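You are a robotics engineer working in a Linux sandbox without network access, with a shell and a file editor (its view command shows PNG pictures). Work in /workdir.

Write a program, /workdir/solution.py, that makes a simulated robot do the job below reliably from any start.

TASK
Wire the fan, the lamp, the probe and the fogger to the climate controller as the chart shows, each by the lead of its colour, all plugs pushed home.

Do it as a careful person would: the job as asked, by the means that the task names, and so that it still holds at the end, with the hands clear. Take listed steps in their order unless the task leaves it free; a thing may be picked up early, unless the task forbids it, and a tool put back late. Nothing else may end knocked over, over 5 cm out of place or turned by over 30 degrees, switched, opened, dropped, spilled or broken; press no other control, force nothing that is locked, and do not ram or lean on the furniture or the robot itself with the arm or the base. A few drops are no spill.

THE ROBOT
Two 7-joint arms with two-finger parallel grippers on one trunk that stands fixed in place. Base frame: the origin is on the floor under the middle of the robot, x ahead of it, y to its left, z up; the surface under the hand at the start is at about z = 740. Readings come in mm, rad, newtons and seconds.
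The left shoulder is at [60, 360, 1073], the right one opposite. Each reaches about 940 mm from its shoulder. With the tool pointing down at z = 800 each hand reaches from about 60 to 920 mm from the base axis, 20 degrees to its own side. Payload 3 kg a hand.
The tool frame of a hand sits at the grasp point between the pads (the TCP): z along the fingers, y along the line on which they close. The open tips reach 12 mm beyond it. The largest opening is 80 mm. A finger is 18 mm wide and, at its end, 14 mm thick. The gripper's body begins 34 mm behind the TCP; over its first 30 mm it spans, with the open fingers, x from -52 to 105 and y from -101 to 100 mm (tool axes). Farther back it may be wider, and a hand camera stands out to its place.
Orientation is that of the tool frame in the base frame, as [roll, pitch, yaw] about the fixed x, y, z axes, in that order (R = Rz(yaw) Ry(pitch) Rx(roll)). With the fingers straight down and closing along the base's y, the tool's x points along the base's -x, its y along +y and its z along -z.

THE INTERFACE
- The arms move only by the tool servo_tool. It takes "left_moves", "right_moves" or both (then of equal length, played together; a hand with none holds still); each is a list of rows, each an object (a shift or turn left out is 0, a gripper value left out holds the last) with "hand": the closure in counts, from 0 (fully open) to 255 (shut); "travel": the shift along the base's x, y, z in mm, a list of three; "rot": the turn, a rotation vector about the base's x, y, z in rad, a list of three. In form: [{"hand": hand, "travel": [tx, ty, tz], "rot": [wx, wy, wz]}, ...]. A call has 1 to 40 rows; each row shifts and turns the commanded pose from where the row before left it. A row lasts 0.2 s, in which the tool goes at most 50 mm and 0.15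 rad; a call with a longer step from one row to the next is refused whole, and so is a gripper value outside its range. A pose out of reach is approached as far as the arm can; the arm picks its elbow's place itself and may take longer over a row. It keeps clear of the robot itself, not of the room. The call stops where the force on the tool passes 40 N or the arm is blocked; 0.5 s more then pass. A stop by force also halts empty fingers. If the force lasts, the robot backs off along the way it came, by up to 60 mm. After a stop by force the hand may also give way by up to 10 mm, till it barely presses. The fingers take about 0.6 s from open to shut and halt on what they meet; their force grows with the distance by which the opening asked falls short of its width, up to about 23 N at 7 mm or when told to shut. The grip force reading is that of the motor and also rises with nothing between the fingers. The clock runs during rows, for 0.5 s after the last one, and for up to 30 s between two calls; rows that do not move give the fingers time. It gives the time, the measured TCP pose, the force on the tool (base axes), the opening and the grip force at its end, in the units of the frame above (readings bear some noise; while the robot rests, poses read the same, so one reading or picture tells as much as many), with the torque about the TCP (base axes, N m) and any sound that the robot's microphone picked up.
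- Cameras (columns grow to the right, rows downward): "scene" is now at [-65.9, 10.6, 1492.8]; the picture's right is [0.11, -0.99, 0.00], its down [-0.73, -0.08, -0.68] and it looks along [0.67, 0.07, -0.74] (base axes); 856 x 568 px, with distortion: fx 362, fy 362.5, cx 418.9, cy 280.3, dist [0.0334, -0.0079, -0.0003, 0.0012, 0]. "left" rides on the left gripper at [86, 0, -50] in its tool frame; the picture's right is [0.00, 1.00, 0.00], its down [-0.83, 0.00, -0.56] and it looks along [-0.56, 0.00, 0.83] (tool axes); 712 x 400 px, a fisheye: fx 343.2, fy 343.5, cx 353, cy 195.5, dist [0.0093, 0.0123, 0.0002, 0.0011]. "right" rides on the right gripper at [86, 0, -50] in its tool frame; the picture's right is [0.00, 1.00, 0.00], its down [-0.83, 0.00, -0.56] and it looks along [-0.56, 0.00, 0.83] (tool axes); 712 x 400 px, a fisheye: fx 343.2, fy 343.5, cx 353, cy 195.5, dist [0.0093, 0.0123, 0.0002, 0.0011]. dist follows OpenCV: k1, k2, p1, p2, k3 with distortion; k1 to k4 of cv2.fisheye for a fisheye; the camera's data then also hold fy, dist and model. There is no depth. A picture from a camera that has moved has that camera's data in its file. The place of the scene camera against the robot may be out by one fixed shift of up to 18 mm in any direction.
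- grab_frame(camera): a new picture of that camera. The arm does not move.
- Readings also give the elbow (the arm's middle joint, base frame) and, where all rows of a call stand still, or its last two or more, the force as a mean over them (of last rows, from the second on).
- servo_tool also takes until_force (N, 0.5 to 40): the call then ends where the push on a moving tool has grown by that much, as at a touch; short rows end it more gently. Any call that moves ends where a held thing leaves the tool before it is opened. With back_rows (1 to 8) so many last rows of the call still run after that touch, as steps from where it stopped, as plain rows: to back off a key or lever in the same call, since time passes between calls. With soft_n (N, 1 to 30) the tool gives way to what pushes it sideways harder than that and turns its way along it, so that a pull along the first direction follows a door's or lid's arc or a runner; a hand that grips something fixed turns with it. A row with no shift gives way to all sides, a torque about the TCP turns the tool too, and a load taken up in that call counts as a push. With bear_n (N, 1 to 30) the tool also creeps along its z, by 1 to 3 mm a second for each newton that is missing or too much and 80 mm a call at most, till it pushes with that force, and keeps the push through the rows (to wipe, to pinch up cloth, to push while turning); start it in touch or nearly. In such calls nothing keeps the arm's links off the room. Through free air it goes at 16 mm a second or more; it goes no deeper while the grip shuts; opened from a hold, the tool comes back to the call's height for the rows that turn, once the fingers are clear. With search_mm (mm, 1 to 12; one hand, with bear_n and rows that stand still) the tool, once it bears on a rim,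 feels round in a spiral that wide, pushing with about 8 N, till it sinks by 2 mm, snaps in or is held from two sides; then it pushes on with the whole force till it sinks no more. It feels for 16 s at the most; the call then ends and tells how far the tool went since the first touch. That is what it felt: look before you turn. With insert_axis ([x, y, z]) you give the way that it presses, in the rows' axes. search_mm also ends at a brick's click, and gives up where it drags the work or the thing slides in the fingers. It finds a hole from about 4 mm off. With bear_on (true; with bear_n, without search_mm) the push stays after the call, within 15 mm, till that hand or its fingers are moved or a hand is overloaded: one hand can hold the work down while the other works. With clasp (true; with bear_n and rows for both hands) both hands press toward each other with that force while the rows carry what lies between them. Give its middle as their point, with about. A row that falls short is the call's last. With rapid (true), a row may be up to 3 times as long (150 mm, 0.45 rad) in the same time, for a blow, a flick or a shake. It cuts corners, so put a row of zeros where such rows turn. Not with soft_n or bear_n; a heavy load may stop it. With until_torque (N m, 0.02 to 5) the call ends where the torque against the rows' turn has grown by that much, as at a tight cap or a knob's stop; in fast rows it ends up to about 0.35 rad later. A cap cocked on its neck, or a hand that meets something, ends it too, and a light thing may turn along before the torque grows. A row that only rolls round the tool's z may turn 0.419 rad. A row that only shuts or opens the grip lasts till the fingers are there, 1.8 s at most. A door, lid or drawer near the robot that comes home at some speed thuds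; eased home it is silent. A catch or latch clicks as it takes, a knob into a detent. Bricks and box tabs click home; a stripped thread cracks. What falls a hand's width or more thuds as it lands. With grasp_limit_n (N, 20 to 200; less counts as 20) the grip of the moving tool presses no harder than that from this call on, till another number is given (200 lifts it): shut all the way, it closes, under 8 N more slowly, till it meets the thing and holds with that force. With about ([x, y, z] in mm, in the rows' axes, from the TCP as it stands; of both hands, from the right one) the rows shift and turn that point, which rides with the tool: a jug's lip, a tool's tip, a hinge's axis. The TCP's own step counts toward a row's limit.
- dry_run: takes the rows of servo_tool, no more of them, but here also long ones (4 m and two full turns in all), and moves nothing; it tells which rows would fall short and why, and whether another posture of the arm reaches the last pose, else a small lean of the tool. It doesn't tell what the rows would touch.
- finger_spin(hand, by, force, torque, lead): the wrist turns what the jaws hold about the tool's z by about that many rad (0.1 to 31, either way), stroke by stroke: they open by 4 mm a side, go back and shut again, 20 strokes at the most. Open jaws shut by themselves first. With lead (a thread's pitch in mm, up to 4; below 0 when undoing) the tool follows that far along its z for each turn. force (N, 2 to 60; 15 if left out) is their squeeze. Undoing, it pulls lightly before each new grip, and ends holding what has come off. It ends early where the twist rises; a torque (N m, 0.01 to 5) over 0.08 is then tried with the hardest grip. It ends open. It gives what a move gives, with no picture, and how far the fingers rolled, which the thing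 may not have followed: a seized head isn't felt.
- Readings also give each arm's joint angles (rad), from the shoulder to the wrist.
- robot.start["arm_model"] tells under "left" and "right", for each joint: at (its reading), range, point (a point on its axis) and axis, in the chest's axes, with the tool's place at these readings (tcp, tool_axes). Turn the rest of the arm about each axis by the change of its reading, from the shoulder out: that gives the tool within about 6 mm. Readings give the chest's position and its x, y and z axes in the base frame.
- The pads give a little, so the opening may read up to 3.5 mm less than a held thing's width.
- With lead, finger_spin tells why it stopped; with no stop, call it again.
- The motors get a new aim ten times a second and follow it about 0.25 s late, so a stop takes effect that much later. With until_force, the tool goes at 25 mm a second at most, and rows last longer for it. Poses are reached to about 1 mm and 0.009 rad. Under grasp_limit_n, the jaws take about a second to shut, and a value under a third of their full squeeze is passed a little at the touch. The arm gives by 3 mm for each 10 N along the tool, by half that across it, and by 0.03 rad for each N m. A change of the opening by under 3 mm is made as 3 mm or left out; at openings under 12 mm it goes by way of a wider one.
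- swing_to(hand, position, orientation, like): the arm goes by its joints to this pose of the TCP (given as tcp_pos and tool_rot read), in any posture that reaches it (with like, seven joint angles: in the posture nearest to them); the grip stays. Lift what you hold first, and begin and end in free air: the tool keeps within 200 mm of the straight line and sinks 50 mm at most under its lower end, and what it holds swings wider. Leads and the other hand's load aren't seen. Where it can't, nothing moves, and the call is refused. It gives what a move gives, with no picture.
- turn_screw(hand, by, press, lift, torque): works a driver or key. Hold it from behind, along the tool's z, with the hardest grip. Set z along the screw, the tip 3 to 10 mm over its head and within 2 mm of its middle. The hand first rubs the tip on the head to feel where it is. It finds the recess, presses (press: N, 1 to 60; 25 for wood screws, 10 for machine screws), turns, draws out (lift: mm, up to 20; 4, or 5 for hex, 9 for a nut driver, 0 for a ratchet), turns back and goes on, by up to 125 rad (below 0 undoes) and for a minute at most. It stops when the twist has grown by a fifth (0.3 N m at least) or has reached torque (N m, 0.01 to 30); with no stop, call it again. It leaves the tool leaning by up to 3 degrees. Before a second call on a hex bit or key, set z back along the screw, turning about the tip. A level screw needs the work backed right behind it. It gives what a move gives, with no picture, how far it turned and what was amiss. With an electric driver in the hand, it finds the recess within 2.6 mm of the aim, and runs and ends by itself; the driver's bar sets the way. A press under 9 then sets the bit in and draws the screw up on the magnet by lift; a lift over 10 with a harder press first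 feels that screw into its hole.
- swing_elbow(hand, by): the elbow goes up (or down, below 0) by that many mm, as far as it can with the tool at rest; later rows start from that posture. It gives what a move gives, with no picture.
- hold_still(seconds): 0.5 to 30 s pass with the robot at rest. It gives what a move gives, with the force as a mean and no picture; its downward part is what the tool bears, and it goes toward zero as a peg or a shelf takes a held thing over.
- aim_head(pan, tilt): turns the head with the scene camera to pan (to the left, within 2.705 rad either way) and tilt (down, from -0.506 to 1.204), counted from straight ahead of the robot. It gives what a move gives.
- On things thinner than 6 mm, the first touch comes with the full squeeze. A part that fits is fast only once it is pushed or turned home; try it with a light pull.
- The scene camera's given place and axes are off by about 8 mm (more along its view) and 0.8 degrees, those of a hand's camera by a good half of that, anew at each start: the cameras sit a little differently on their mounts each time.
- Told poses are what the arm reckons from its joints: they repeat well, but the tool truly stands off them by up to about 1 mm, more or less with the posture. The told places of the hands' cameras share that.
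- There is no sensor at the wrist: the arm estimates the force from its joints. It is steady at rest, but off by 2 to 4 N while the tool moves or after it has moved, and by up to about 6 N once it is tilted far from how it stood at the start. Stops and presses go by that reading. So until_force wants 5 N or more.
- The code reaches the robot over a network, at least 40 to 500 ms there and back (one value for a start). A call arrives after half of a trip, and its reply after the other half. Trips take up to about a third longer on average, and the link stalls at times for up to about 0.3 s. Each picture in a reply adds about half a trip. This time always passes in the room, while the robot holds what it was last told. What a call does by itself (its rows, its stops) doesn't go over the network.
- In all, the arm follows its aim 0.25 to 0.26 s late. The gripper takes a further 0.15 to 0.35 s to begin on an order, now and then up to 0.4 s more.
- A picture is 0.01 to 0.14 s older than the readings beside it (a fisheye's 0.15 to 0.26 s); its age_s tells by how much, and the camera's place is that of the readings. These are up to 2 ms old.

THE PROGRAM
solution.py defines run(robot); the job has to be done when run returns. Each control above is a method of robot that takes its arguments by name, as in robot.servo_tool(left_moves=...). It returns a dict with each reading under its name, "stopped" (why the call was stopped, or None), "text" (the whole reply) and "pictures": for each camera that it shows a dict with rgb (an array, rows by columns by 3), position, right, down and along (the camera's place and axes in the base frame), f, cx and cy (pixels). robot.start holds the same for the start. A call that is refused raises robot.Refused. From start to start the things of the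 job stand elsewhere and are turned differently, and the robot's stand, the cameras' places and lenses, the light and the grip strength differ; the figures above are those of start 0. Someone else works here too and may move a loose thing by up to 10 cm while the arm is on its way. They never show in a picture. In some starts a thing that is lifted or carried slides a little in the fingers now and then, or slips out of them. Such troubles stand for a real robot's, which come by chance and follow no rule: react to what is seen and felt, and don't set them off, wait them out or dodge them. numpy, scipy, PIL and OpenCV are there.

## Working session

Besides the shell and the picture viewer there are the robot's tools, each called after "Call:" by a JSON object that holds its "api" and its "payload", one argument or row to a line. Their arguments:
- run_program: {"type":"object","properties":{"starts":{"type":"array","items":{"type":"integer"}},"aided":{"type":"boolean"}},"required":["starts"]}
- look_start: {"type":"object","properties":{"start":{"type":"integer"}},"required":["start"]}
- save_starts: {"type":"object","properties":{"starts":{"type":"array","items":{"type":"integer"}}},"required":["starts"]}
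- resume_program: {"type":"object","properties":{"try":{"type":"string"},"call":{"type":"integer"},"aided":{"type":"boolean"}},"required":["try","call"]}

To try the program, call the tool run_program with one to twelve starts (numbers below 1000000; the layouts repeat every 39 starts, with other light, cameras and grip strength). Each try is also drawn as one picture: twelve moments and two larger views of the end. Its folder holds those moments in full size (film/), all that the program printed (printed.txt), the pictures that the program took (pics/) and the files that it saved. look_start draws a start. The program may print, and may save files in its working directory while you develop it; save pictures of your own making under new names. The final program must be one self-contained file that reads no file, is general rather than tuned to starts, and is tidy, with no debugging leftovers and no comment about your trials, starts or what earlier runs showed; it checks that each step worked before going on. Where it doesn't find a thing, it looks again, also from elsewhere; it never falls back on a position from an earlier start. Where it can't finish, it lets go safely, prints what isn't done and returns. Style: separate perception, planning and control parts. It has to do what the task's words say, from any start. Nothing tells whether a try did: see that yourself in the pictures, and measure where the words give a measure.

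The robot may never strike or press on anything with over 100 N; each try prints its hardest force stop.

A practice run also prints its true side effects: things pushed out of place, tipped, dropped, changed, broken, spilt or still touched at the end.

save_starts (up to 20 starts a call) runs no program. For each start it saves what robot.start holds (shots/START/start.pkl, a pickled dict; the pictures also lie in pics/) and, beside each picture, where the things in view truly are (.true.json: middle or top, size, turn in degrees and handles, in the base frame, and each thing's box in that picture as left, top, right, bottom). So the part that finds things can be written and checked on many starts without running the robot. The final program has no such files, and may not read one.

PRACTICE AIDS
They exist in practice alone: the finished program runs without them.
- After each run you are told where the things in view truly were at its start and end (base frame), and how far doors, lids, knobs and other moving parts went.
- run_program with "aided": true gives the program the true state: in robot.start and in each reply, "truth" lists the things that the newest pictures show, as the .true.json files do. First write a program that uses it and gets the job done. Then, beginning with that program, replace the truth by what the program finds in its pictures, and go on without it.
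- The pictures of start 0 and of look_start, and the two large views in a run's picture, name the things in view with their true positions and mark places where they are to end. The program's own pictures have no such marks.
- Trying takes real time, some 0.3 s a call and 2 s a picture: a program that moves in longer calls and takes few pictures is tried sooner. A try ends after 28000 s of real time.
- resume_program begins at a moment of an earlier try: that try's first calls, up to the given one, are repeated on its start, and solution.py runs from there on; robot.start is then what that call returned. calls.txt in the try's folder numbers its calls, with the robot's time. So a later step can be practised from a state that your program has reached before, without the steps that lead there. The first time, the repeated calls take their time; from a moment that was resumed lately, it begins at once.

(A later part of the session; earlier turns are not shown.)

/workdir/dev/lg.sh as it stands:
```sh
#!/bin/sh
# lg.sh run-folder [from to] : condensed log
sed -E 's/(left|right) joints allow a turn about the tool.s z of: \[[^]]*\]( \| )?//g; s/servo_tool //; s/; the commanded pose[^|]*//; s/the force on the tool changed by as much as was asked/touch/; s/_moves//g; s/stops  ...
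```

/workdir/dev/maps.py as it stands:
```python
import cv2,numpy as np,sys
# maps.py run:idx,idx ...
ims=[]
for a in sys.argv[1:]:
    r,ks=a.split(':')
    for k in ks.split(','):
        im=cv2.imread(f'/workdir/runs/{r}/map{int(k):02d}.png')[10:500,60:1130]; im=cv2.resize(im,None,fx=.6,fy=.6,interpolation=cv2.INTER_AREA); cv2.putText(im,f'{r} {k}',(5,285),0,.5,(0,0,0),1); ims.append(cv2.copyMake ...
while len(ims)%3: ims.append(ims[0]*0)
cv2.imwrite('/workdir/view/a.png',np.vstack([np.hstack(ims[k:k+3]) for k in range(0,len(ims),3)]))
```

Call:
{"api": "run_program", "payload": {
  "starts": [61,62,63,64,78,79,80,81,82,83,84,85],
  "aided": true
}}

```text
start 61: the program ran to its end; ended at 724 s after 441 calls; force stops 0; side effects: none; picture: runs/027_start61/film.png
truly, at the start (base frame, mm): blue lead middle [641.0, -102.0, 745.0]; blue plug middle [779.0, -81.0, 747.0], turned -116.0 degrees; blue plug middle [726.0, -189.0, 747.0], turned -116.0 degrees; yellow lead middle [487.0, 44.0, 744.0]; yellow plug middle [617.0, 67.0, 747.0], turned -107.0 degrees; yellow plug middle [583.0, -48.0, 747.0], turned -107.0 degrees; green lead middle [460.0, 215.0, 743.0]; green plug middle [590.0, 249.0, 747.0], turned -102.0 degrees; green plug middle [565.0, 132.0, 747.0], turned -102.0 degrees; red lead middle [506.0, -12.0, 743.0]; red plug middle [633.0, 24.0, 747.0], turned -101.0 degrees; red plug middle [610.0, -94.0, 747.0], turned -101.0 degrees
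truly, at the end (base frame, mm): blue lead middle [607.0, 137.0, 755.0]; blue plug middle [721.0, 215.0, 772.0], turned -90.0 degrees; blue plug middle [721.0, 106.0, 772.0], turned -90.0 degrees; yellow lead middle [619.0, 193.0, 753.0]; yellow plug middle [721.0, 325.0, 772.0], turned -90.0 degrees; yellow plug middle [720.0, 62.0, 771.0], turned -90.0 degrees; green lead middle [617.0, -115.0, 757.0]; green plug middle [723.0, 17.0, 772.0], turned -89.0 degrees; green plug middle [723.0, -245.0, 772.0], turned -90.0 degrees; red lead middle [604.0, -80.0, 753.0]; red plug middle [721.0, -26.0, 772.0], turned -90.0 degrees; red plug middle [720.0, -134.0, 771.0], turned -93.0 degrees
All four leads are wired.
pG bY wY wY bB wR wR wG wG bB wB wB n+ | elbow 431 swings 3 [] holds [-0.3, -0.5, 0.3, 0.2, 0.5, -0.2, 0.4, 0.2]

start 62: the program ran to its end; ended at 772 s after 448 calls; force stops 0; side effects: none; picture: runs/027_start62/film.png
truly, at the start (base frame, mm): blue lead middle [431.0, -206.0, 743.0]; blue plug middle [545.0, -138.0, 747.0], turned -86.0 degrees; blue plug middle [553.0, -257.0, 747.0], turned -86.0 degrees; yellow lead middle [530.0, 55.0, 744.0]; yellow plug middle [660.0, 82.0, 747.0], turned -105.0 degrees; yellow plug middle [628.0, -34.0, 747.0], turned -105.0 degrees; green lead middle [518.0, 280.0, 743.0]; green plug middle [640.0, 336.0, 747.0], turned -92.0 degrees; green plug middle [636.0, 216.0, 747.0], turned -92.0 degrees; red lead middle [493.0, -24.0, 743.0]; red plug middle [612.0, 33.0, 747.0], turned -91.0 degrees; red plug middle [609.0, -87.0, 747.0], turned -91.0 degrees
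truly, at the end (base frame, mm): blue lead middle [604.0, 156.0, 755.0]; blue plug middle [721.0, 215.0, 772.0], turned -90.0 degrees; blue plug middle [721.0, 106.0, 772.0], turned -90.0 degrees; yellow lead middle [619.0, 193.0, 754.0]; yellow plug middle [721.0, 325.0, 772.0], turned -90.0 degrees; yellow plug middle [721.0, 62.0, 772.0], turned -90.0 degrees; green lead middle [618.0, -114.0, 757.0]; green plug middle [723.0, 18.0, 772.0], turned -90.0 degrees; green plug middle [723.0, -245.0, 772.0], turned -90.0 degrees; red lead middle [605.0, -83.0, 753.0]; red plug middle [721.0, -26.0, 772.0], turned -90.0 degrees; red plug middle [721.0, -135.0, 772.0], turned -90.0 degrees
All four leads are wired.
pG bY wY wY bB wR wR wB wB bG bG wG wG n+ | elbow 437 swings 2 [] holds [0.2, 0.6, -0.6, 0.6, 0.5, 0.5, 0.5, -0.5]

start 63: the program ran to its end; ended at 751 s after 448 calls; force stops 0; side effects: none; picture: runs/027_start63/film.png
truly, at the start (base frame, mm): blue lead middle [507.0, -172.0, 743.0]; blue plug middle [635.0, -138.0, 747.0], turned -102.0 degrees; blue plug middle [609.0, -255.0, 747.0], turned -102.0 degrees; yellow lead middle [565.0, 14.0, 744.0]; yellow plug middle [672.0, 82.0, 747.0], turned -85.0 degrees; yellow plug middle [694.0, -36.0, 747.0], turned -88.0 degrees; green lead middle [579.0, 298.0, 743.0]; green plug middle [708.0, 337.0, 747.0], turned -100.0 degrees; green plug middle [687.0, 218.0, 747.0], turned -100.0 degrees; red lead middle [616.0, -53.0, 743.0]; red plug middle [736.0, 1.0, 747.0], turned -93.0 degrees; red plug middle [731.0, -119.0, 747.0], turned -93.0 degrees
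truly, at the end (base frame, mm): blue lead middle [654.0, 157.0, 755.0]; blue plug middle [771.0, 215.0, 772.0], turned -90.0 degrees; blue plug middle [771.0, 106.0, 772.0], turned -90.0 degrees; yellow lead middle [669.0, 193.0, 754.0]; yellow plug middle [771.0, 325.0, 772.0], turned -90.0 degrees; yellow plug middle [771.0, 62.0, 772.0], turned -90.0 degrees; green lead middle [668.0, -115.0, 758.0]; green plug middle [773.0, 18.0, 772.0], turned -90.0 degrees; green plug middle [773.0, -245.0, 772.0], turned -90.0 degrees; red lead middle [655.0, -83.0, 753.0]; red plug middle [771.0, -26.0, 772.0], turned -90.0 degrees; red plug middle [771.0, -135.0, 772.0], turned -90.0 degrees
All four leads are wired.
pG bY wY wY bB wR wR wB wB pG bG wG wG n+ | elbow 404 swings 1 [] holds [-0.1, -0.4, 0.4, 0.1, -0.4, -0.4, 0.2, 0.3]

start 64: the program ran to its end; ended at 919 s after 467 calls; force stops 0; side effects: none; picture: runs/027_start64/film.png
truly, at the start (base frame, mm): blue lead middle [506.0, -283.0, 743.0]; blue plug middle [565.0, -164.0, 747.0], turned -53.0 degrees; blue plug middle [637.0, -260.0, 747.0], turned -53.0 degrees; yellow lead middle [580.0, 199.0, 743.0]; yellow plug middle [712.0, 186.0, 747.0], turned -123.0 degrees; yellow plug middle [647.0, 85.0, 747.0], turned -123.0 degrees; green lead middle [469.0, 267.0, 744.0]; green plug middle [575.0, 349.0, 747.0], turned -79.0 degrees; green plug middle [598.0, 231.0, 747.0], turned -79.0 degrees; red lead middle [510.0, -82.0, 743.0]; red plug middle [590.0, 24.0, 747.0], turned -64.0 degrees; red plug middle [642.0, -85.0, 747.0], turned -64.0 degrees
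truly, at the end (base frame, mm): blue lead middle [604.0, 164.0, 754.0]; blue plug middle [721.0, 215.0, 772.0], turned -90.0 degrees; blue plug middle [721.0, 106.0, 772.0], turned -90.0 degrees; yellow lead middle [619.0, 194.0, 754.0]; yellow plug middle [721.0, 325.0, 772.0], turned -90.0 degrees; yellow plug middle [721.0, 62.0, 772.0], turned -90.0 degrees; green lead middle [618.0, -115.0, 757.0]; green plug middle [723.0, 18.0, 772.0], turned -90.0 degrees; green plug middle [723.0, -245.0, 772.0], turned -90.0 degrees; red lead middle [605.0, -83.0, 753.0]; red plug middle [721.0, -26.0, 772.0], turned -90.0 degrees; red plug middle [721.0, -135.0, 772.0], turned -90.0 degrees
All four leads are wired.
pB wR wR pG bY wY wY pB bG wG wG bB wB wB n+ | elbow 424 swings 3 [] holds [-0.1, 0.2, 0.3, 0.3, -0.2, -0.2, -0.4, -0.2]

start 78: the program ran to its end; ended at 842 s after 466 calls; force stops 0; side effects: none; picture: runs/027_start78/film.png
truly, at the start (base frame, mm): blue lead middle [503.0, -96.0, 744.0]; blue plug middle [626.0, -50.0, 747.0], turned -97.0 degrees; blue plug middle [614.0, -170.0, 747.0], turned -96.0 degrees; yellow lead middle [529.0, 120.0, 744.0]; yellow plug middle [639.0, 193.0, 747.0], turned -81.0 degrees; yellow plug middle [653.0, 73.0, 747.0], turned -84.0 degrees; green lead middle [608.0, 219.0, 743.0]; green plug middle [731.0, 270.0, 747.0], turned -94.0 degrees; green plug middle [724.0, 151.0, 747.0], turned -94.0 degrees; red lead middle [579.0, -31.0, 743.0]; red plug middle [703.0, 18.0, 747.0], turned -91.0 degrees; red plug middle [690.0, -101.0, 747.0], turned -96.0 degrees
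truly, at the end (base frame, mm): blue lead middle [604.0, 163.0, 755.0]; blue plug middle [721.0, 215.0, 772.0], turned -90.0 degrees; blue plug middle [721.0, 105.0, 772.0], turned -89.0 degrees; yellow lead middle [619.0, 193.0, 754.0]; yellow plug middle [721.0, 325.0, 772.0], turned -90.0 degrees; yellow plug middle [721.0, 62.0, 772.0], turned -90.0 degrees; green lead middle [618.0, -114.0, 757.0]; green plug middle [723.0, 18.0, 772.0], turned -90.0 degrees; green plug middle [723.0, -245.0, 772.0], turned -90.0 degrees; red lead middle [605.0, -82.0, 752.0]; red plug middle [720.0, -26.0, 771.0], turned -90.0 degrees; red plug middle [721.0, -135.0, 772.0], turned -90.0 degrees
All four leads are wired.
pB wR wR pY bG bY wY wY bG wG wG bB wB wB n+ | elbow 454 swings 3 [] holds [-0.0, 0.3, -0.1, -0.5, 0.5, 0.3, 0.1, -0.1]

start 79: the program ran to its end; ended at 918 s after 526 calls; force stops 0; side effects: none; picture: runs/027_start79/film.png
truly, at the start (base frame, mm): blue lead middle [543.0, -139.0, 743.0]; blue plug middle [675.0, -130.0, 747.0], turned -113.0 degrees; blue plug middle [629.0, -240.0, 747.0], turned -113.0 degrees; yellow lead middle [551.0, 68.0, 744.0]; yellow plug middle [669.0, 127.0, 747.0], turned -91.0 degrees; yellow plug middle [668.0, 6.0, 747.0], turned -91.0 degrees; green lead middle [644.0, 386.0, 743.0]; green plug middle [762.0, 449.0, 747.0], turned -88.0 degrees; green plug middle [765.0, 329.0, 747.0], turned -88.0 degrees; red lead middle [585.0, 165.0, 743.0]; red plug middle [714.0, 193.0, 747.0], turned -105.0 degrees; red plug middle [683.0, 77.0, 747.0], turned -105.0 degrees
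truly, at the end (base frame, mm): blue lead middle [654.0, 213.0, 753.0]; blue plug middle [771.0, 265.0, 772.0], turned -90.0 degrees; blue plug middle [771.0, 156.0, 772.0], turned -90.0 degrees; yellow lead middle [668.0, 243.0, 757.0]; yellow plug middle [771.0, 375.0, 772.0], turned -90.0 degrees; yellow plug middle [771.0, 112.0, 772.0], turned -90.0 degrees; green lead middle [668.0, -66.0, 757.0]; green plug middle [773.0, 68.0, 772.0], turned -90.0 degrees; green plug middle [773.0, -195.0, 772.0], turned -90.0 degrees; red lead middle [655.0, -22.0, 753.0]; red plug middle [771.0, 24.0, 772.0], turned -90.0 degrees; red plug middle [771.0, -85.0, 772.0], turned -90.0 degrees
All four leads are wired.
pY wR dR wR bB wB wB bG bG wG wG pY pY mY bY wY wY n+ | elbow 478 swings 3 [] holds [-1.2, 0.0, 0.7, 0.2, -0.1, -0.9, 0.2, 0.2]

start 80: the program ran to its end; ended at 797 s after 466 calls; force stops 0; side effects: none; picture: runs/027_start80/film.png
truly, at the start (base frame, mm): blue lead middle [464.0, -251.0, 743.0]; blue plug middle [547.0, -148.0, 747.0], turned -66.0 degrees; blue plug middle [596.0, -257.0, 747.0], turned -66.0 degrees; yellow lead middle [600.0, 234.0, 743.0]; yellow plug middle [735.0, 269.0, 747.0], turned -109.0 degrees; yellow plug middle [696.0, 155.0, 747.0], turned -109.0 degrees; green lead middle [551.0, 359.0, 743.0]; green plug middle [673.0, 414.0, 747.0], turned -92.0 degrees; green plug middle [669.0, 294.0, 747.0], turned -92.0 degrees; red lead middle [595.0, -124.0, 743.0]; red plug middle [673.0, -83.0, 747.0], turned -65.0 degrees; red plug middle [724.0, -191.0, 747.0], turned -65.0 degrees
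truly, at the end (base frame, mm): blue lead middle [604.0, 163.0, 755.0]; blue plug middle [721.0, 215.0, 772.0], turned -90.0 degrees; blue plug middle [721.0, 106.0, 772.0], turned -90.0 degrees; yellow lead middle [619.0, 185.0, 754.0]; yellow plug middle [721.0, 325.0, 772.0], turned -90.0 degrees; yellow plug middle [721.0, 62.0, 772.0], turned -90.0 degrees; green lead middle [618.0, -114.0, 754.0]; green plug middle [723.0, 18.0, 772.0], turned -90.0 degrees; green plug middle [723.0, -245.0, 772.0], turned -90.0 degrees; red lead middle [631.0, -26.0, 754.0]; red plug middle [721.0, -26.0, 772.0], turned -90.0 degrees; red plug middle [721.0, -135.0, 772.0], turned -91.0 degrees
All four leads are wired.
pB bR wR wR bG wG wG pB bY wY wY bB wB wB n+ | elbow 448 swings 3 [] holds [-1.1, -0.0, -0.4, 0.4, 0.1, -0.1, -0.3, -0.1]

start 81: the program ran to its end; ended at 827 s after 447 calls; force stops 0; side effects: none; picture: runs/027_start81/film.png
truly, at the start (base frame, mm): blue lead middle [577.0, -224.0, 743.0]; blue plug middle [652.0, -116.0, 747.0], turned -62.0 degrees; blue plug middle [709.0, -221.0, 747.0], turned -62.0 degrees; yellow lead middle [521.0, 154.0, 743.0]; yellow plug middle [608.0, 254.0, 747.0], turned -68.0 degrees; yellow plug middle [653.0, 142.0, 747.0], turned -68.0 degrees; green lead middle [547.0, 405.0, 743.0]; green plug middle [678.0, 433.0, 747.0], turned -104.0 degrees; green plug middle [648.0, 317.0, 747.0], turned -104.0 degrees; red lead middle [532.0, -34.0, 743.0]; red plug middle [590.0, 84.0, 747.0], turned -53.0 degrees; red plug middle [662.0, -12.0, 747.0], turned -53.0 degrees
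truly, at the end (base frame, mm): blue lead middle [604.0, 214.0, 754.0]; blue plug middle [721.0, 265.0, 772.0], turned -90.0 degrees; blue plug middle [721.0, 156.0, 772.0], turned -90.0 degrees; yellow lead middle [619.0, 244.0, 754.0]; yellow plug middle [721.0, 375.0, 772.0], turned -90.0 degrees; yellow plug middle [721.0, 112.0, 772.0], turned -90.0 degrees; green lead middle [618.0, -64.0, 758.0]; green plug middle [723.0, 68.0, 772.0], turned -90.0 degrees; green plug middle [723.0, -195.0, 772.0], turned -90.0 degrees; red lead middle [605.0, -33.0, 753.0]; red plug middle [721.0, 24.0, 772.0], turned -90.0 degrees; red plug middle [721.0, -85.0, 772.0], turned -90.0 degrees
All four leads are wired.
pY wR wR pG wY wY pB bG wG wG bB wB wB n+ | elbow 437 swings 2 [] holds [0.3, -1.0, 0.3, -0.1, 0.1, 0.5, 0.0, 0.0]

start 82: the program ran to its end; ended at 981 s after 527 calls; force stops 0; side effects: none; picture: runs/027_start82/film.png
truly, at the start (base frame, mm): blue lead middle [470.0, -189.0, 743.0]; blue plug middle [593.0, -142.0, 747.0], turned -96.0 degrees; blue plug middle [580.0, -261.0, 747.0], turned -96.0 degrees; yellow lead middle [569.0, -38.0, 743.0]; yellow plug middle [642.0, 72.0, 747.0], turned -61.0 degrees; yellow plug middle [701.0, -33.0, 747.0], turned -61.0 degrees; green lead middle [537.0, 258.0, 743.0]; green plug middle [671.0, 256.0, 747.0], turned -117.0 degrees; green plug middle [616.0, 149.0, 747.0], turned -117.0 degrees; red lead middle [656.0, -90.0, 746.0]; red plug middle [793.0, -77.0, 747.0], turned -116.0 degrees; red plug middle [740.0, -185.0, 747.0], turned -116.0 degrees
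truly, at the end (base frame, mm): blue lead middle [605.0, 153.0, 753.0]; blue plug middle [721.0, 215.0, 772.0], turned -90.0 degrees; blue plug middle [721.0, 106.0, 772.0], turned -90.0 degrees; yellow lead middle [618.0, 194.0, 757.0]; yellow plug middle [721.0, 325.0, 772.0], turned -90.0 degrees; yellow plug middle [721.0, 62.0, 772.0], turned -90.0 degrees; green lead middle [618.0, -112.0, 759.0]; green plug middle [723.0, 18.0, 772.0], turned -90.0 degrees; green plug middle [723.0, -245.0, 772.0], turned -90.0 degrees; red lead middle [605.0, -97.0, 756.0]; red plug middle [721.0, -26.0, 772.0], turned -90.0 degrees; red plug middle [721.0, -135.0, 772.0], turned -90.0 degrees
All four leads are wired.
pG bB wB wB pR pY bR wR wR bY bY wY wY bG bG wG wG n+ | elbow 430 swings 3 [] holds [-0.4, 0.2, -0.2, 0.4, 0.0, -0.1, -1.3, -0.5]

start 83: the program ran to its end; ended at 1025 s after 548 calls; force stops 0; side effects: none; picture: runs/027_start83/film.png
truly, at the start (base frame, mm): blue lead middle [596.0, -100.0, 743.0]; blue plug middle [725.0, -73.0, 747.0], turned -105.0 degrees; blue plug middle [694.0, -189.0, 747.0], turned -105.0 degrees; yellow lead middle [514.0, 68.0, 743.0]; yellow plug middle [605.0, 164.0, 747.0], turned -72.0 degrees; yellow plug middle [644.0, 50.0, 747.0], turned -73.0 degrees; green lead middle [593.0, 423.0, 743.0]; green plug middle [726.0, 405.0, 747.0], turned -124.0 degrees; green plug middle [659.0, 306.0, 747.0], turned -124.0 degrees; red lead middle [554.0, 71.0, 744.0]; red plug middle [683.0, 105.0, 747.0], turned -105.0 degrees; red plug middle [653.0, -15.0, 747.0], turned -99.0 degrees
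truly, at the end (base frame, mm): blue lead middle [604.0, 157.0, 753.0]; blue plug middle [721.0, 215.0, 772.0], turned -90.0 degrees; blue plug middle [721.0, 106.0, 772.0], turned -90.0 degrees; yellow lead middle [618.0, 194.0, 757.0]; yellow plug middle [721.0, 325.0, 772.0], turned -90.0 degrees; yellow plug middle [721.0, 62.0, 772.0], turned -90.0 degrees; green lead middle [618.0, -115.0, 758.0]; green plug middle [723.0, 18.0, 772.0], turned -89.0 degrees; green plug middle [723.0, -245.0, 772.0], turned -90.0 degrees; red lead middle [604.0, -82.0, 753.0]; red plug middle [721.0, -26.0, 772.0], turned -90.0 degrees; red plug middle [721.0, -135.0, 772.0], turned -90.0 degrees
All four leads are wired.
pB bR bR pY wR wR pY bB wB wB pG pY bY wY wY bG wG wG n+ | elbow 439 swings 3 [] holds [-0.0, 0.1, 0.1, 0.3, 0.6, -0.6, -0.3, -0.2]

start 84: the program ran to its end; ended at 814 s after 470 calls; force stops 0; side effects: none; picture: runs/027_start84/film.png
truly, at the start (base frame, mm): blue lead middle [436.0, -154.0, 743.0]; blue plug middle [567.0, -139.0, 747.0], turned -110.0 degrees; blue plug middle [526.0, -251.0, 747.0], turned -110.0 degrees; yellow lead middle [516.0, 66.0, 744.0]; yellow plug middle [589.0, 176.0, 747.0], turned -60.0 degrees; yellow plug middle [648.0, 72.0, 747.0], turned -60.0 degrees; green lead middle [581.0, 179.0, 743.0]; green plug middle [685.0, 264.0, 747.0], turned -77.0 degrees; green plug middle [712.0, 148.0, 747.0], turned -77.0 degrees; red lead middle [529.0, -102.0, 744.0]; red plug middle [590.0, 15.0, 747.0], turned -56.0 degrees; red plug middle [657.0, -85.0, 747.0], turned -56.0 degrees
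truly, at the end (base frame, mm): blue lead middle [604.0, 164.0, 755.0]; blue plug middle [721.0, 215.0, 772.0], turned -90.0 degrees; blue plug middle [721.0, 106.0, 772.0], turned -90.0 degrees; yellow lead middle [619.0, 194.0, 754.0]; yellow plug middle [721.0, 325.0, 772.0], turned -90.0 degrees; yellow plug middle [721.0, 62.0, 772.0], turned -90.0 degrees; green lead middle [618.0, -115.0, 758.0]; green plug middle [723.0, 18.0, 772.0], turned -90.0 degrees; green plug middle [723.0, -245.0, 772.0], turned -90.0 degrees; red lead middle [605.0, -85.0, 753.0]; red plug middle [721.0, -26.0, 772.0], turned -90.0 degrees; red plug middle [721.0, -135.0, 772.0], turned -90.0 degrees
All four leads are wired.
pY pG wY wY pG pR bB wR wR wB wB bG wG wG n+ | elbow 478 swings 3 [] holds [-0.1, -0.4, -0.7, -0.3, 0.1, 0.1, -1.1, -0.9]

start 85: the program ran to its end; ended at 1332 s after 709 calls; force stops 0; side effects: none; picture: runs/027_start85/film.png
truly, at the start (base frame, mm): blue lead middle [585.0, -233.0, 743.0]; blue plug middle [694.0, -158.0, 747.0], turned -82.0 degrees; blue plug middle [709.0, -277.0, 747.0], turned -82.0 degrees; yellow lead middle [553.0, 9.0, 743.0]; yellow plug middle [642.0, 106.0, 747.0], turned -69.0 degrees; yellow plug middle [684.0, -6.0, 747.0], turned -70.0 degrees; green lead middle [555.0, 389.0, 743.0]; green plug middle [670.0, 459.0, 747.0], turned -85.0 degrees; green plug middle [680.0, 339.0, 747.0], turned -85.0 degrees; red lead middle [546.0, -16.0, 744.0]; red plug middle [666.0, 39.0, 747.0], turned -91.0 degrees; red plug middle [662.0, -81.0, 747.0], turned -91.0 degrees
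truly, at the end (base frame, mm): blue lead middle [604.0, 213.0, 755.0]; blue plug middle [721.0, 265.0, 772.0], turned -90.0 degrees; blue plug middle [721.0, 156.0, 772.0], turned -90.0 degrees; yellow lead middle [619.0, 244.0, 753.0]; yellow plug middle [721.0, 375.0, 772.0], turned -90.0 degrees; yellow plug middle [721.0, 112.0, 772.0], turned -90.0 degrees; green lead middle [627.0, -69.0, 764.0]; green plug middle [723.0, -195.0, 772.0], turned 90.0 degrees; green plug middle [723.0, 68.0, 772.0], turned 90.0 degrees; red lead middle [605.0, -30.0, 753.0]; red plug middle [721.0, 24.0, 772.0], turned -90.0 degrees; red plug middle [721.0, -85.0, 772.0], turned -90.0 degrees
green lead, bring: the left hand fell short by 50 mm and 0.01 rad
blue lead, park: something is under the fingers
green lead, reseat: the plug is no longer where it was
green lead, bring: the cord is no longer where it was
green lead, wire: the plug is no longer where it was
green lead, wire: the plug is no longer where it was
green lead, park: the cord is no longer where it was
green lead, move: the plug is no longer where it was
green lead, move: the plug is no longer where it was
All four leads are wired.
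pG pB wR wR bY wY wY bG pB+ pB+ rG+ wB+ wB+ bG bG pG wG wG pG mG wG mG mG dG dG mG wG n+ | elbow 569 swings 5 [] holds [-0.8, 0.6, 0.2, -0.0, 0.0, 0.2, -0.3, 0.3]
```

```bash
cd /workdir && grep -E "^## (\[|!!)" runs/027_start85/log.txt | cut -c1-200; python dev/maps.py 027_start85:8,9,10,11,12,14,15,16,17,18,19,20
```

```text
## [1] call 36 views 4 plan 1.1s park left green [-250.2  293.4] -> [-276.  420.] | r02w y02w<r g02w b02w
## [2] call 56 views 4 plan 2.3s park right blue [-217.  -325.7] -> [-276. -360.] | r02w y02w<r g02w b02w
## [3] call 76 views 4 plan 3.7s wire right red [ -74.1 -167.5] 1 -> -171 | r02w y02w<r g02w b02w
## [4] call 109 views 4 plan 0.0s wire right red [-69.8 -47.3] 3 -> -62 | r11 y02w<r g02w b02w
## [5] call 142 views 4 plan 0.4s bring left yellow [-246.  -104.8] -> [-276.  160.] | r20 y02w<r g02w b02w
## [6] call 163 views 4 plan 0.2s wire left yellow [-93.7 202.2] -13 -> 289 | r20 y02w g02w b02w
## [7] call 196 views 4 plan 0.0s wire left yellow [-86.4 115.7] -20 -> 26 | r20 y11 g02w b02w
## [8] call 229 views 4 plan 0.5s bring left green [-285.5  424.5] -> [-311. -180.] | r20 y20 g02w b02w
## !! green lead, bring: the left hand fell short by 50 mm and 0.01 rad
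## [9] call 259 views 8 plan 1.1s park right blue [-280.2 -360.2] -> [-391.   20.] | r20 y20 g02 b02w
## [10] call 288 views 8 plan 1.2s park left blue [-394.    16.2] -> [-276.  380.] | r20 y20 g02 b02w
## !! blue lead, park: something is under the fingers
## [11] call 311 views 8 plan 0.0s reseat right green [-14.2 -19.8] 0 -> -18 | r20 y20 g11 b02w
## !! green lead, reseat: the plug is no longer where it was
## [12] call 332 views 8 plan 3.0s wire left blue [-209.   57.] -9 -> 178 | r20 y20 g02 b02w
## [13] call 374 views 8 plan 0.0s wire left blue [-201.1  -30.2] -71 -> 70 | r20 y20 g02w b11
## [14] call 408 views 4 plan 0.3s bring left green [-236.7  378.3] -> [-323. -180.] | r20 y20 g02w b20
## [15] call 429 views 4 plan 0.2s bring right green [-286.8 -218.8] -> [-288. -280.] | r20 y20 g02w b20
## !! green lead, bring: the cord is no longer where it was
## [16] call 441 views 4 plan 0.5s park right green [-298.4 -190.5] -> [-296. -280.] | r20 y20 g02w b20
## [17] call 461 views 4 plan 0.0s wire right green [-135.8 -305.6] -56 -> -281 | r20 y20 g02w b20
## !! green lead, wire: the plug is no longer where it was
## [18] call 473 views 4 plan 0.0s wire right green [-135.7 -305.9] -56 -> -281 | r20 y20 g02w b20
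## !! green lead, wire: the plug is no longer where it was
## [19] call 485 views 4 plan 0.4s park right green [-285.9 -307.8] -> [-284. -280.] | r20 y20 g02w b20
## !! green lead, park: the cord is no longer where it was
## [20] call 497 views 4 plan 0.0s move right green [-187.6 -231.6] -40 grip 0 -> [-155.    11.5] 0 | r20 y20 g02w b20
## [21] call 517 views 4 plan 0.0s wire right green [-151.4   10. ] 7 -> -18 | r20 y20 g02w b20
## [22] call 550 views 4 plan 0.0s move left green [-146.  -268.4] -133 grip 2 -> [ -95.  -281.2] 0 | r20 y20 g11 b20
## !! green lead, move: the plug is no longer where it was
## [23] call 563 views 4 plan 0.0s move left green [-146.  -268.4] -133 grip 2 -> [ -95.  -281.2] 0 | r20 y20 g11 b20
## !! green lead, move: the plug is no longer where it was
## [24] call 575 views 4 plan 0.0s drag left green [-110.8 -236.5] -> [-150.8 -236.5] | r20 y20 g11 b20
## [25] call 595 views 4 plan 0.0s drag left green [-143.7 -242.9] -> [-183.7 -242.9] | r20 y20 g11 b20
## [26] call 615 views 4 plan 0.0s move left green [-226.6 -262.6] -159 grip 2 -> [ -95.  -281.2] 0 | r20 y20 g11 b20
## [27] call 636 views 4 plan 0.0s wire right green [ -97.3 -281.1] -27 -> -281 | r20 y20 g11 b20
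## [28] call 709 views 12 plan 0.0s none | r20 y20 g20 b20
## !! All four leads are wired.
```

View /workdir/view/a.png

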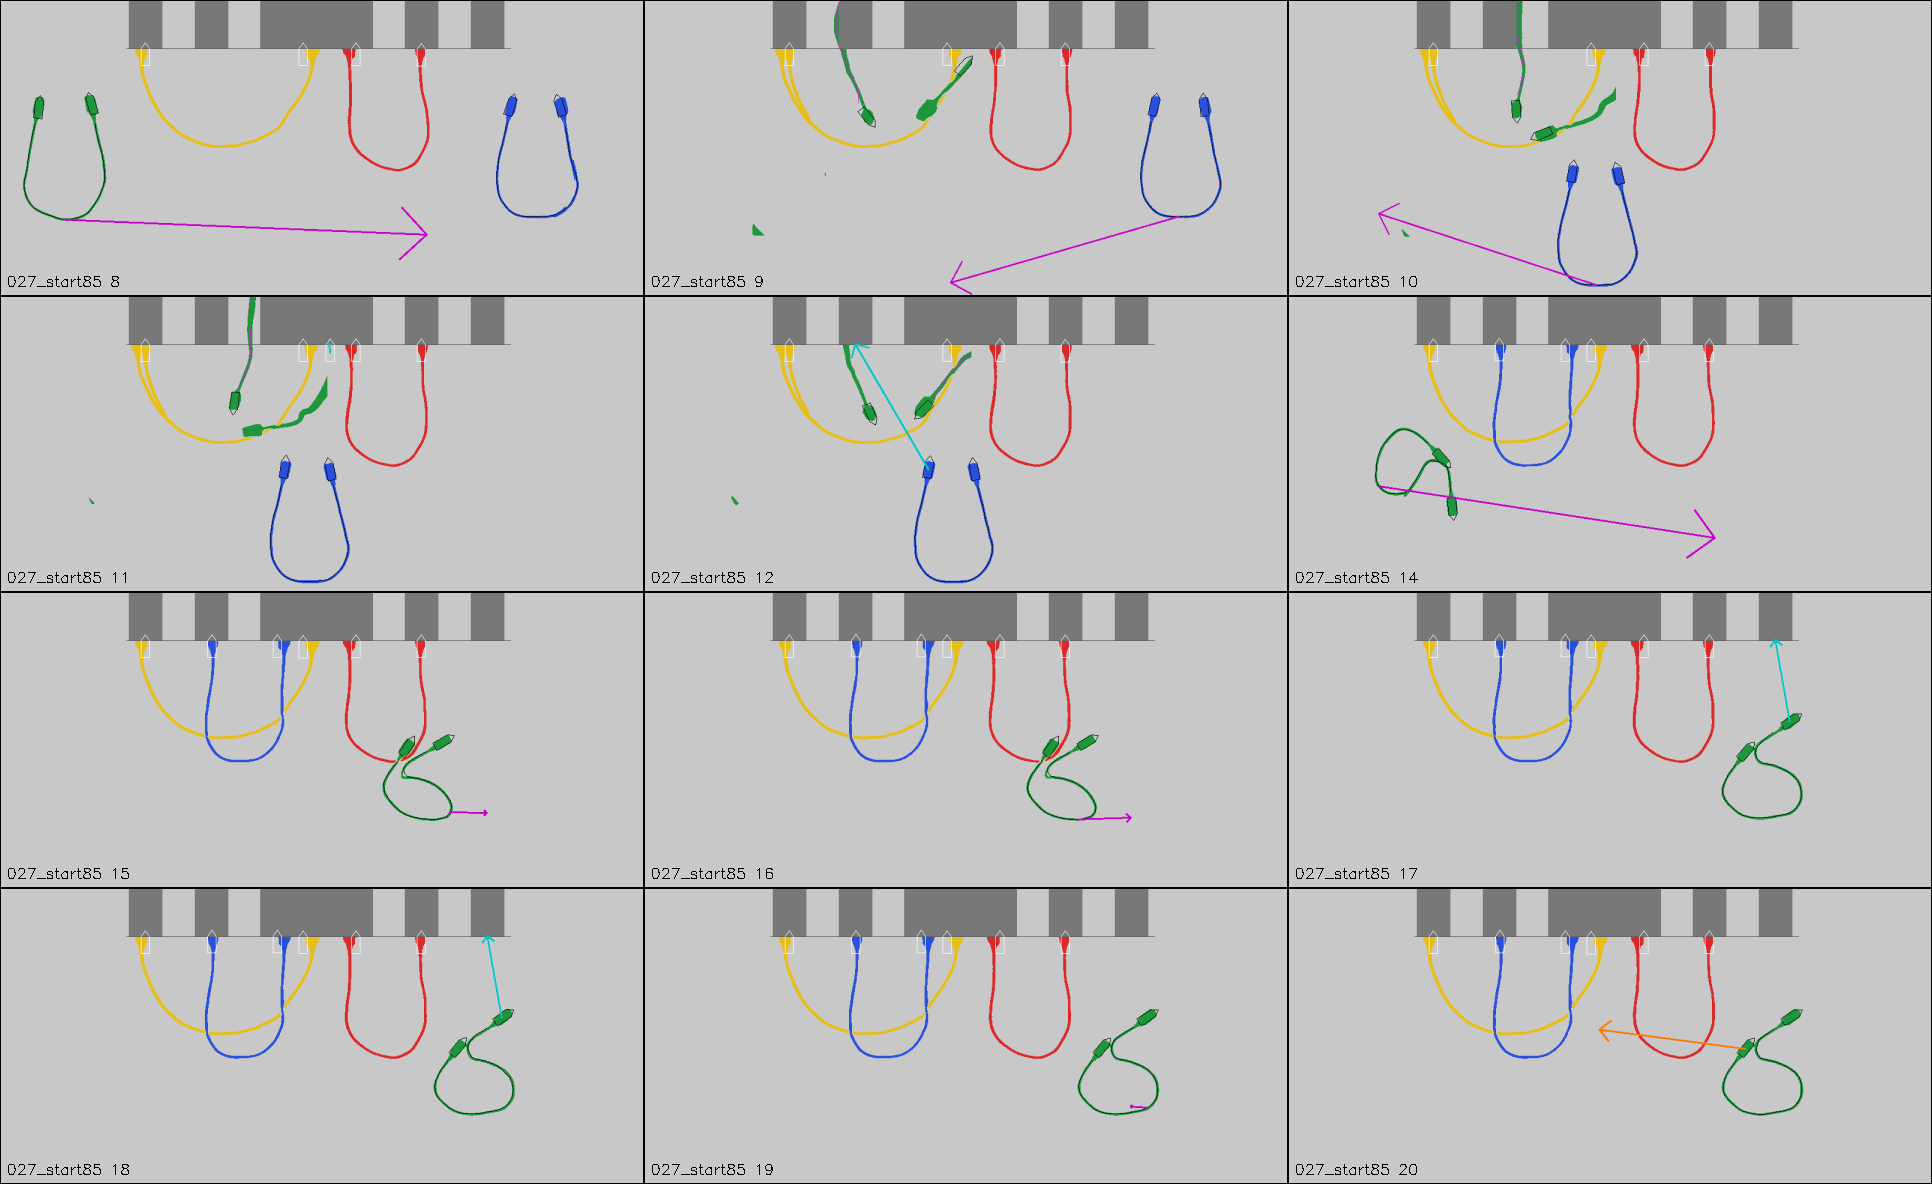

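```bash
cd /workdir && W=330 dev/lg.sh 027_start85 229 260 | grep -v "^[0-9]* grab"; echo ......; W=300 dev/lg.sh 027_start85 288 300 | grep -v "^[0-9]* grab"; echo ....;  W=300 dev/lg.sh 027_start85 332 345 | grep -v "^[0-9]* grab"
```

```text
## [8] call 229 views 4 plan 0.5s bring left green [-285.5  424.5] -> [-311. -180.] | r20 y20 g02w b02w
## over -0.8 -0.9 -0.5 -0.9
230 387.4 {'left': 21} ([449.3, 512.2, 822.8], [0.5, -0.6, -1.5], 24.7) El[ 142 505 1354]J[ 95 -20 -125 150 -43  25 -86]  
231 389.0 hold_still {'seconds': 1.0}  
233 390.5 {'left': 4} ([449.3, 511.3, 770.5], [-0.9, -0.4, -0.7], 24.7) El[ 175 539 1320]J[ 109 -28 -140 146 -58  21 -74]  
234 392.8 {'left': 8, 'until_force': 8.0} ([450.2, 512.2, 753.4], [-0.4, 0.9, -0.1], 24.7) El[ 185 551 1307]J[ 111 -32 -144 144 -63  21 -72]  
235 394.0 {'left': 1} ([450.2, 512.2, 753.4], [-0.5, 1.0, -0.1], 3.2) El[ 185 551 1307]J[ 111 -32 -144 144 -63  21 -72]  
236 402.5 {'left': 40} ([615.0, 83.5, 990.1], [0.2, 0.1, -1.0], 3.1) El[ 270 388 1321]J[ 152 -32 -118 107 -32  61 -45]  
237 404.6 {'left': 10} ([622.9, -42.5, 990.2], [-0.4, 1.4, 0.8], 3.1) El[ 373 366 1165]J[164 -73 -91 84 -73 91 -23]  left hand out of reach, approached as far as the arm can: row 7 (row 7: joint 1 at its end (1 is at the shoulder); short by 10.0 mm and 0.0 rad) | 
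## !! green lead, bring: the left hand fell short by 50 mm and 0.01 rad
238 413.2 {'left': 40, 'until_force': 8.0} ([622.8, -42.6, 833.9], [-0.5, 0.7, -1.3], 3.1) El[ 386 371 1093]J[ 164 -84 -100  87 -83  81 -21]  
239 417.6 {'left': 19, 'until_force': 8.0} ([622.5, -42.1, 760.7], [-0.8, 0.9, 0.3], 3.1) El[ 382 369 1018]J[164 -99 -95 85 -98 84 -21]  
240 418.8 {'left': 1} ([622.5, -42.3, 759.8], [-1.0, 0.6, -0.1], 24.1) El[ 382 369 1018]J[164 -99 -95 85 -98 84 -21]  
241 423.8 {'left': 22} ([585.0, 286.4, 1040.2], [-0.6, -2.2, -1.0], 24.1) El[ 254 569 1233]J[116 -61 -83 107 -50 98 45]  
242 427.7 swing_to {'hand': 'left'} ([584.5, 287.1, 1039.7], [-1.0, 0.4, -1.3], 24.1) El[ 181 345 1376]J[ 8  7  0 112  2 76  6]  
243 431.5 {'left': 12, 'right': 12} ([584.9, 287.6, 1039.7], [-0.4, -0.2, -2.2], 79.9) ([584.5, -113.3, 1040.1], [-0.6, 2.1, 1.4], 80.1) El[ 181 344 1376]J[ 8  7  0 112  2 76  7] Er[ 217 -314 1356]J[ 8 16 17 101  2 77 25]  
244 433.1 hold_still {'seconds': 1.0}  
247 436.4 {'left': 12, 'right': 12} ([450.1, 499.4, 1040.0], [-1.2, 0.1, -1.7], 79.9) ([450.0, -500.3, 1039.8], [0.7, 2.1, 1.1], 80.1) El[ 67 378 1399]J[ -5 -13 -12 135 -7 72 -13] Er[ 70 -369 1399]J[-14 -12 -4 135 -6 72 -15]  
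248 437.9 hold_still {'seconds': 1.0}  
251 443.7 {'left': 10, 'right': 10} ([564.6, 348.0, 1019.9], [-1.1, -0.3, 0.5], 79.9) ([564.5, -172.9, 1019.6], [0.6, 1.5, 0.7], 80.1) El[ 179 352 1377]J[ 6  7 -2 115 -5 77 -14] Er[ 208 -322 1362]J[ 6 14 15 107 -3 81  3]  
252 445.3 hold_still {'seconds': 1.0}  
255 450.5 {'left': 7, 'right': 7} ([606.0, 257.4, 1000.7], [-1.1, -0.7, -1.0], 79.9) ([604.7, -81.7, 999.8], [0.5, 0.4, 0.7], 80.1) El[ 226 335 1353]J[ 9 16 -1 105  8 78 20] Er[ 258 -305 1327]J[ 9 25 17 94 6 77 38]  
256 452.1 hold_still {'seconds': 1.0}  
259 458.9 {'left': 13, 'right': 13} ([449.2, 500.0, 1039.4], [0.1, -0.3, -0.6], 79.9) ([449.7, -499.9, 1039.1], [0.9, 1.5, 0.2], 80.1) El[ 65 379 1399]J[ -4 -13 -13 136 -8 72 -13] Er[ 70 -368 1399]J[-14 -13 -3 135 -6 72 -15]  
## [9] call 259 views 8 plan 1.1s park right blue [-280.2 -360.2] -> [-391.   20.] | r20 y20 g02 b02w
## over -0.9 -0.4 -0.3 -0.6
260 465.8 {'right': 21} ([454.0, -272.9, 823.7], [0.7, 1.8, 1.4], 24.7) Er[ 183 -334 1375]J[ 11  8  1 155 -1 17 -78]  
......
288 527.6 {'left': 13, 'right': 13} ([450.1, 499.8, 1040.1], [0.2, -0.1, -0.7], 79.9) ([449.1, -499.6, 1040.2], [1.4, 2.0, 0.8], 80.1) El[ 67 380 1399]J[ -4 -13 -13 135 -7 72 -14] Er[ 64 -388 1398]J[ 3 -13 -20 135 -9 73 -12]  
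## [10] call 288 views 8 plan 1.2s park left blue [-394.    16.2] -> [-276.  380.] | r20 y20 g02 b02w
## over -1.0 -0.7 -0.6 -0.9
289 534.3 {'left': 21} ([340.6, 103.6, 823.1], [-0.7, -1.0, 0.8], 23.8) El[ 147 288 1380]J[ 34  6  8 160 -3 15 -46]  
290 535.9 hold_still {'seconds': 1.0}  
292 537.4 {'left': 4} ([340.1, 104.0, 770.6], [1.1, 0.6, 0.0], 23.8) El[ 193 253 1351]J[ 37 17  3 157 -10  6 -41]  
293 539.0 {'left': 8, 'until_force': 8.0} ([338.9, 103.7, 766.3], [1.5, 0.8, 0.8], 23.6) El[ 196 250 1348]J[ 38 18  3 157 -10  6 -40] STOP stopped in row 5 (left hand): touch
## !! blue lead, park: something is under the fingers
294 544.0 {'left': 22} ([585.9, 287.3, 1039.4], [-1.2, 0.0, -1.2], 23.8) El[ 181 343 1376]J[ 9  7 -2 112  2 76  6]  
295 547.7 {'left': 12, 'right': 12} ([584.6, 287.0, 1040.3], [0.1, -0.3, -1.8], 80.1) ([583.5, -113.2, 1039.8], [0.6, 1.7, -0.1], 80.1) El[ 180 343 1376]J[ 9  7 -2 112  2 76  6] Er[ 210 -298 1357]J[ 22 15  2 101  6 78 21]  
296 549.3 hold_still {'seconds': 1.0}  
299 553.4 {'left': 12, 'right': 12} ([450.0, 499.6, 1039.5], [1.4, -0.5, -2.2], 80.1) ([451.3, -499.8, 1040.0], [0.5, 0.9, 0.3], 80.1) El[ 67 380 1399]J[ -3 -13 -14 135 -8 72 -13] Er[ 66 -385 1399]J[ 1 -13 -17 135 -8 72 -12]  
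300 555.0 hold_still {'seconds': 1.0}  
....
332 617.3 {'left': 13, 'right': 13} ([449.3, 499.7, 1039.9], [0.3, -0.7, -0.1], 80.1) ([449.0, -500.5, 1040.4], [0.9, 1.5, 0.2], 80.1) El[ 64 384 1399]J[ 0 -13 -17 135 -9 72 -12] Er[ 63 -389 1398]J[ 3 -14 -20 135 -9 72 -12]  
## [12] call 332 views 8 plan 3.0s wire left blue [-209.   57.] -9 -> 178 | r20 y20 g02 b02w
## over -0.8 -0.7 -0.4 -0.7
333 625.0 {'left': 16} ([486.1, 150.7, 818.1], [-0.1, 0.1, -0.7], 24.1) El[ 217 296 1352]J[ 19 17  6 142 -5 22 21]  
334 626.5 hold_still {'seconds': 1.0}  
## near blue (array([-0.8,  1.5,  0. ]), -3.1, 0.83) err [-1.2  0.6  0.   0.2]
336 628.8 {'left': 6} ([517.6, 147.8, 814.7], [1.6, 0.3, -1.4], 24.1) El[ 211 212 1322]J[ 57 27 -32 149 -17 -20 36]  
337 630.2 {'left': 4} ([517.9, 147.5, 774.3], [0.0, 0.9, 0.5], 24.1) El[ 234 188 1289]J[ 54 35 -29 146 -16 -25 37]  
338 632.4 {'left': 8, 'until_force': 8.0} ([518.0, 147.7, 755.6], [0.4, 0.3, -0.2], 24.1) El[ 244 178 1272]J[ 53 39 -28 144 -15 -27 38]  
339 633.6 {'left': 1} ([518.0, 147.7, 755.7], [0.4, 0.2, -0.3], 13.4) El[ 244 178 1272]J[ 53 39 -28 144 -15 -27 38]  
340 635.2 hold_still {'seconds': 1.0}  
## taken blue [3.2 0.8 0.6] [-0.5] nominal err [-0.8 -0.  -0.3 -0.9]
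342 639.3 {'left': 16} ([687.3, 265.2, 780.9], [-1.2, 0.7, 1.4], 13.4) El[ 318 294 1262]J[ 18 40 -13 122 -23 -10 34]  
343 640.9 hold_still {'seconds': 1.0}  
## slide blue [0.4 0.  0.3] [0.1] nominal err [-1.1  0.1 -0.5 -0. ]
345 642.2 {'left': 2} ([691.2, 265.3, 780.9], [-0.4, -0.1, 0.4], 13.4) El[ 319 296 1261]J[ 18 40 -13 121 -23 -8 34]  
```

View /workdir/runs/027_start85/film.png

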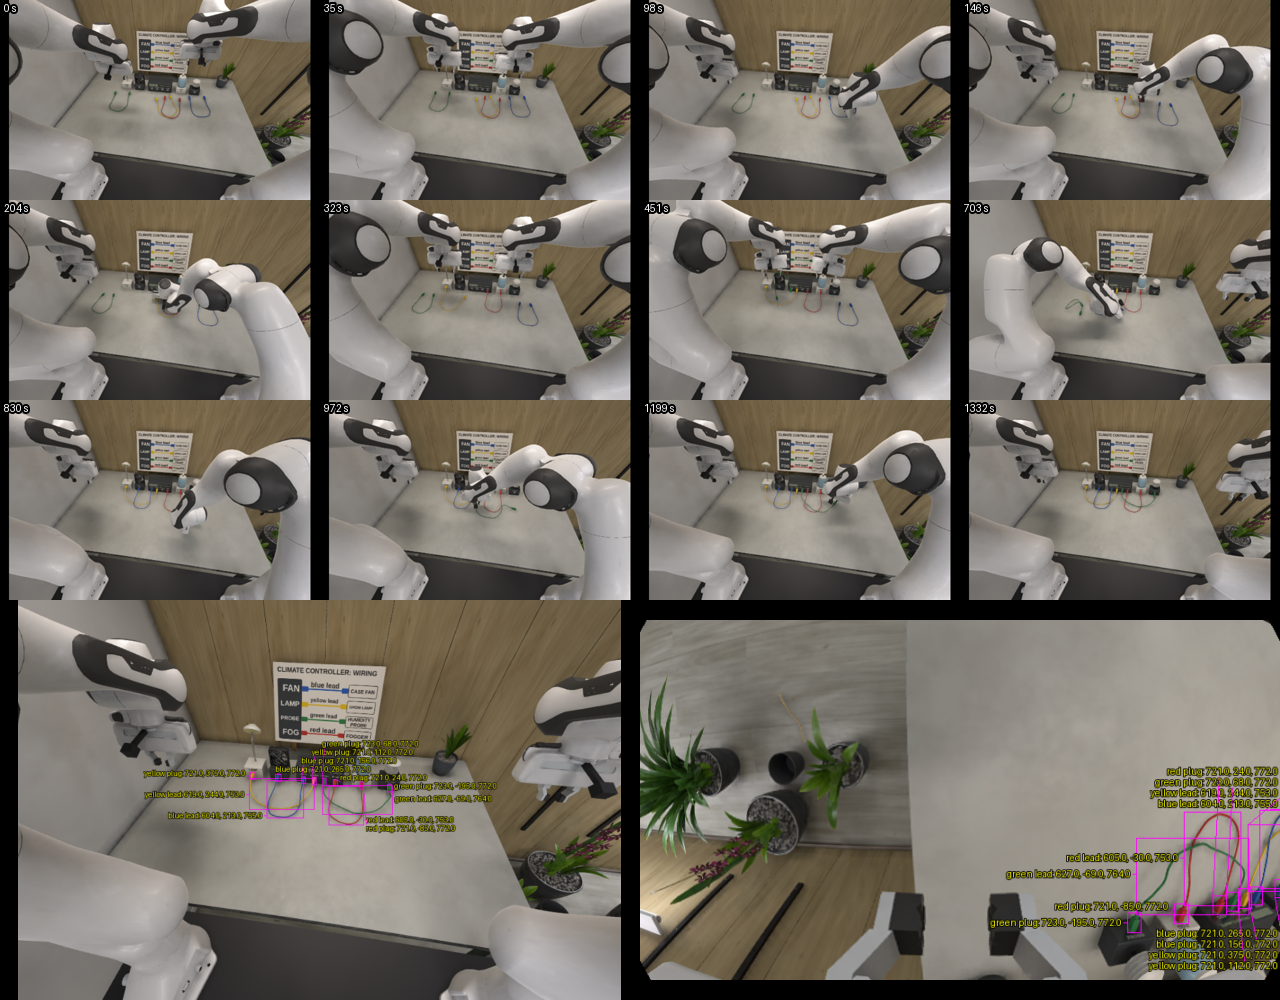

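```bash
cd /workdir && cat > dev/t16.py <<'EOF'
import re,glob,sys,numpy as np
rows=[]
for f in sorted(glob.glob('runs/02[0-9]_*/log.txt')):
    lines=open(f).read().splitlines(); step=None; prev={}
    for i,l in enumerate(lines):
        if l.startswith('## ['): step=l; first=True; continue
        m=re.match(r"(\d+) [\d.]+ servo_tool \{'(left|right)_moves': \d+[^}]*\} \(\[([^\]]*)\].*?E([lr])\[([^\]]*)\]J\[([^\]]*)\]",l)
        if m and step and 'left_moves' in l and 'right_moves' in l: continue
        if m and step:
            J=[int(x) for x in m.group(6).split()]; p=[float(x) for x in m.group(3).split(',')]
            if first: rows.append([f.split('/')[1],int(m.group(1)),step.split('s ',2)[-1].split('|')[0][:60],m.group(2),p,J,abs(J[2]),'fell short' in '\n'.join(lines[i:i+14])]); first=False
            elif rows: rows[-1][6]=max(rows[-1][6],abs(J[2]))
print(len(rows),'steps')
for t in (40,60,80,100,120): print(t,sum(abs(r[5][2])>t for r in rows),sum(r[6]>t for r in rows))
for r in rows:
    if r[6]>85 or r[7]: print(*r)
EOF
python dev/t16.py; ls runs/027_start85/near*; grep -n "near green" runs/027_start85/log.txt
```

```text
997 steps
40 23 97
60 2 15
80 2 2
100 2 2
120 2 2
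024_start59 299 bring left blue [-279.1  377.4] -> [-276.  160.]  left [455.7, 466.6, 822.6] [103, -18, -125, 152, -40, 23, -78] 144 False
027_start85 230 bring left green [-285.5  424.5] -> [-311. -180.]  left [449.3, 512.2, 822.8] [95, -20, -125, 150, -43, 25, -86] 144 True
runs/027_start85/near01.pkl
runs/027_start85/near02.pkl
runs/027_start85/near03.pkl
runs/027_start85/near04.pkl
runs/027_start85/near05.pkl
runs/027_start85/near06.pkl
runs/027_start85/near07.pkl
runs/027_start85/near08.pkl
runs/027_start85/near09.pkl
runs/027_start85/near10.pkl
runs/027_start85/near11.pkl
runs/027_start85/near12.pkl
runs/027_start85/near13.pkl
runs/027_start85/near14.pkl
528:## near green None err None
544:## near green None err None
575:## near green (array([-0.5,  1.2,  0. ]), 0.4, 0.78) err [ -1.9   0.6   0.  179.8]
598:## near green (array([-0.8,  0.9,  0. ]), -1.4, 0.78) err [  -1.5    1.6    0.  -179.7]
637:## near green None err None
654:## near green None err None
714:## near green (array([-2.1, -1. ,  0. ]), 5.9, 0.52) err [ 1.4  0.6 -2.   6.8]
738:## near green (array([0.1, 0.5, 0. ]), 2.1, 0.72) err [ -1.1   0.4  -1.  178.6]
```

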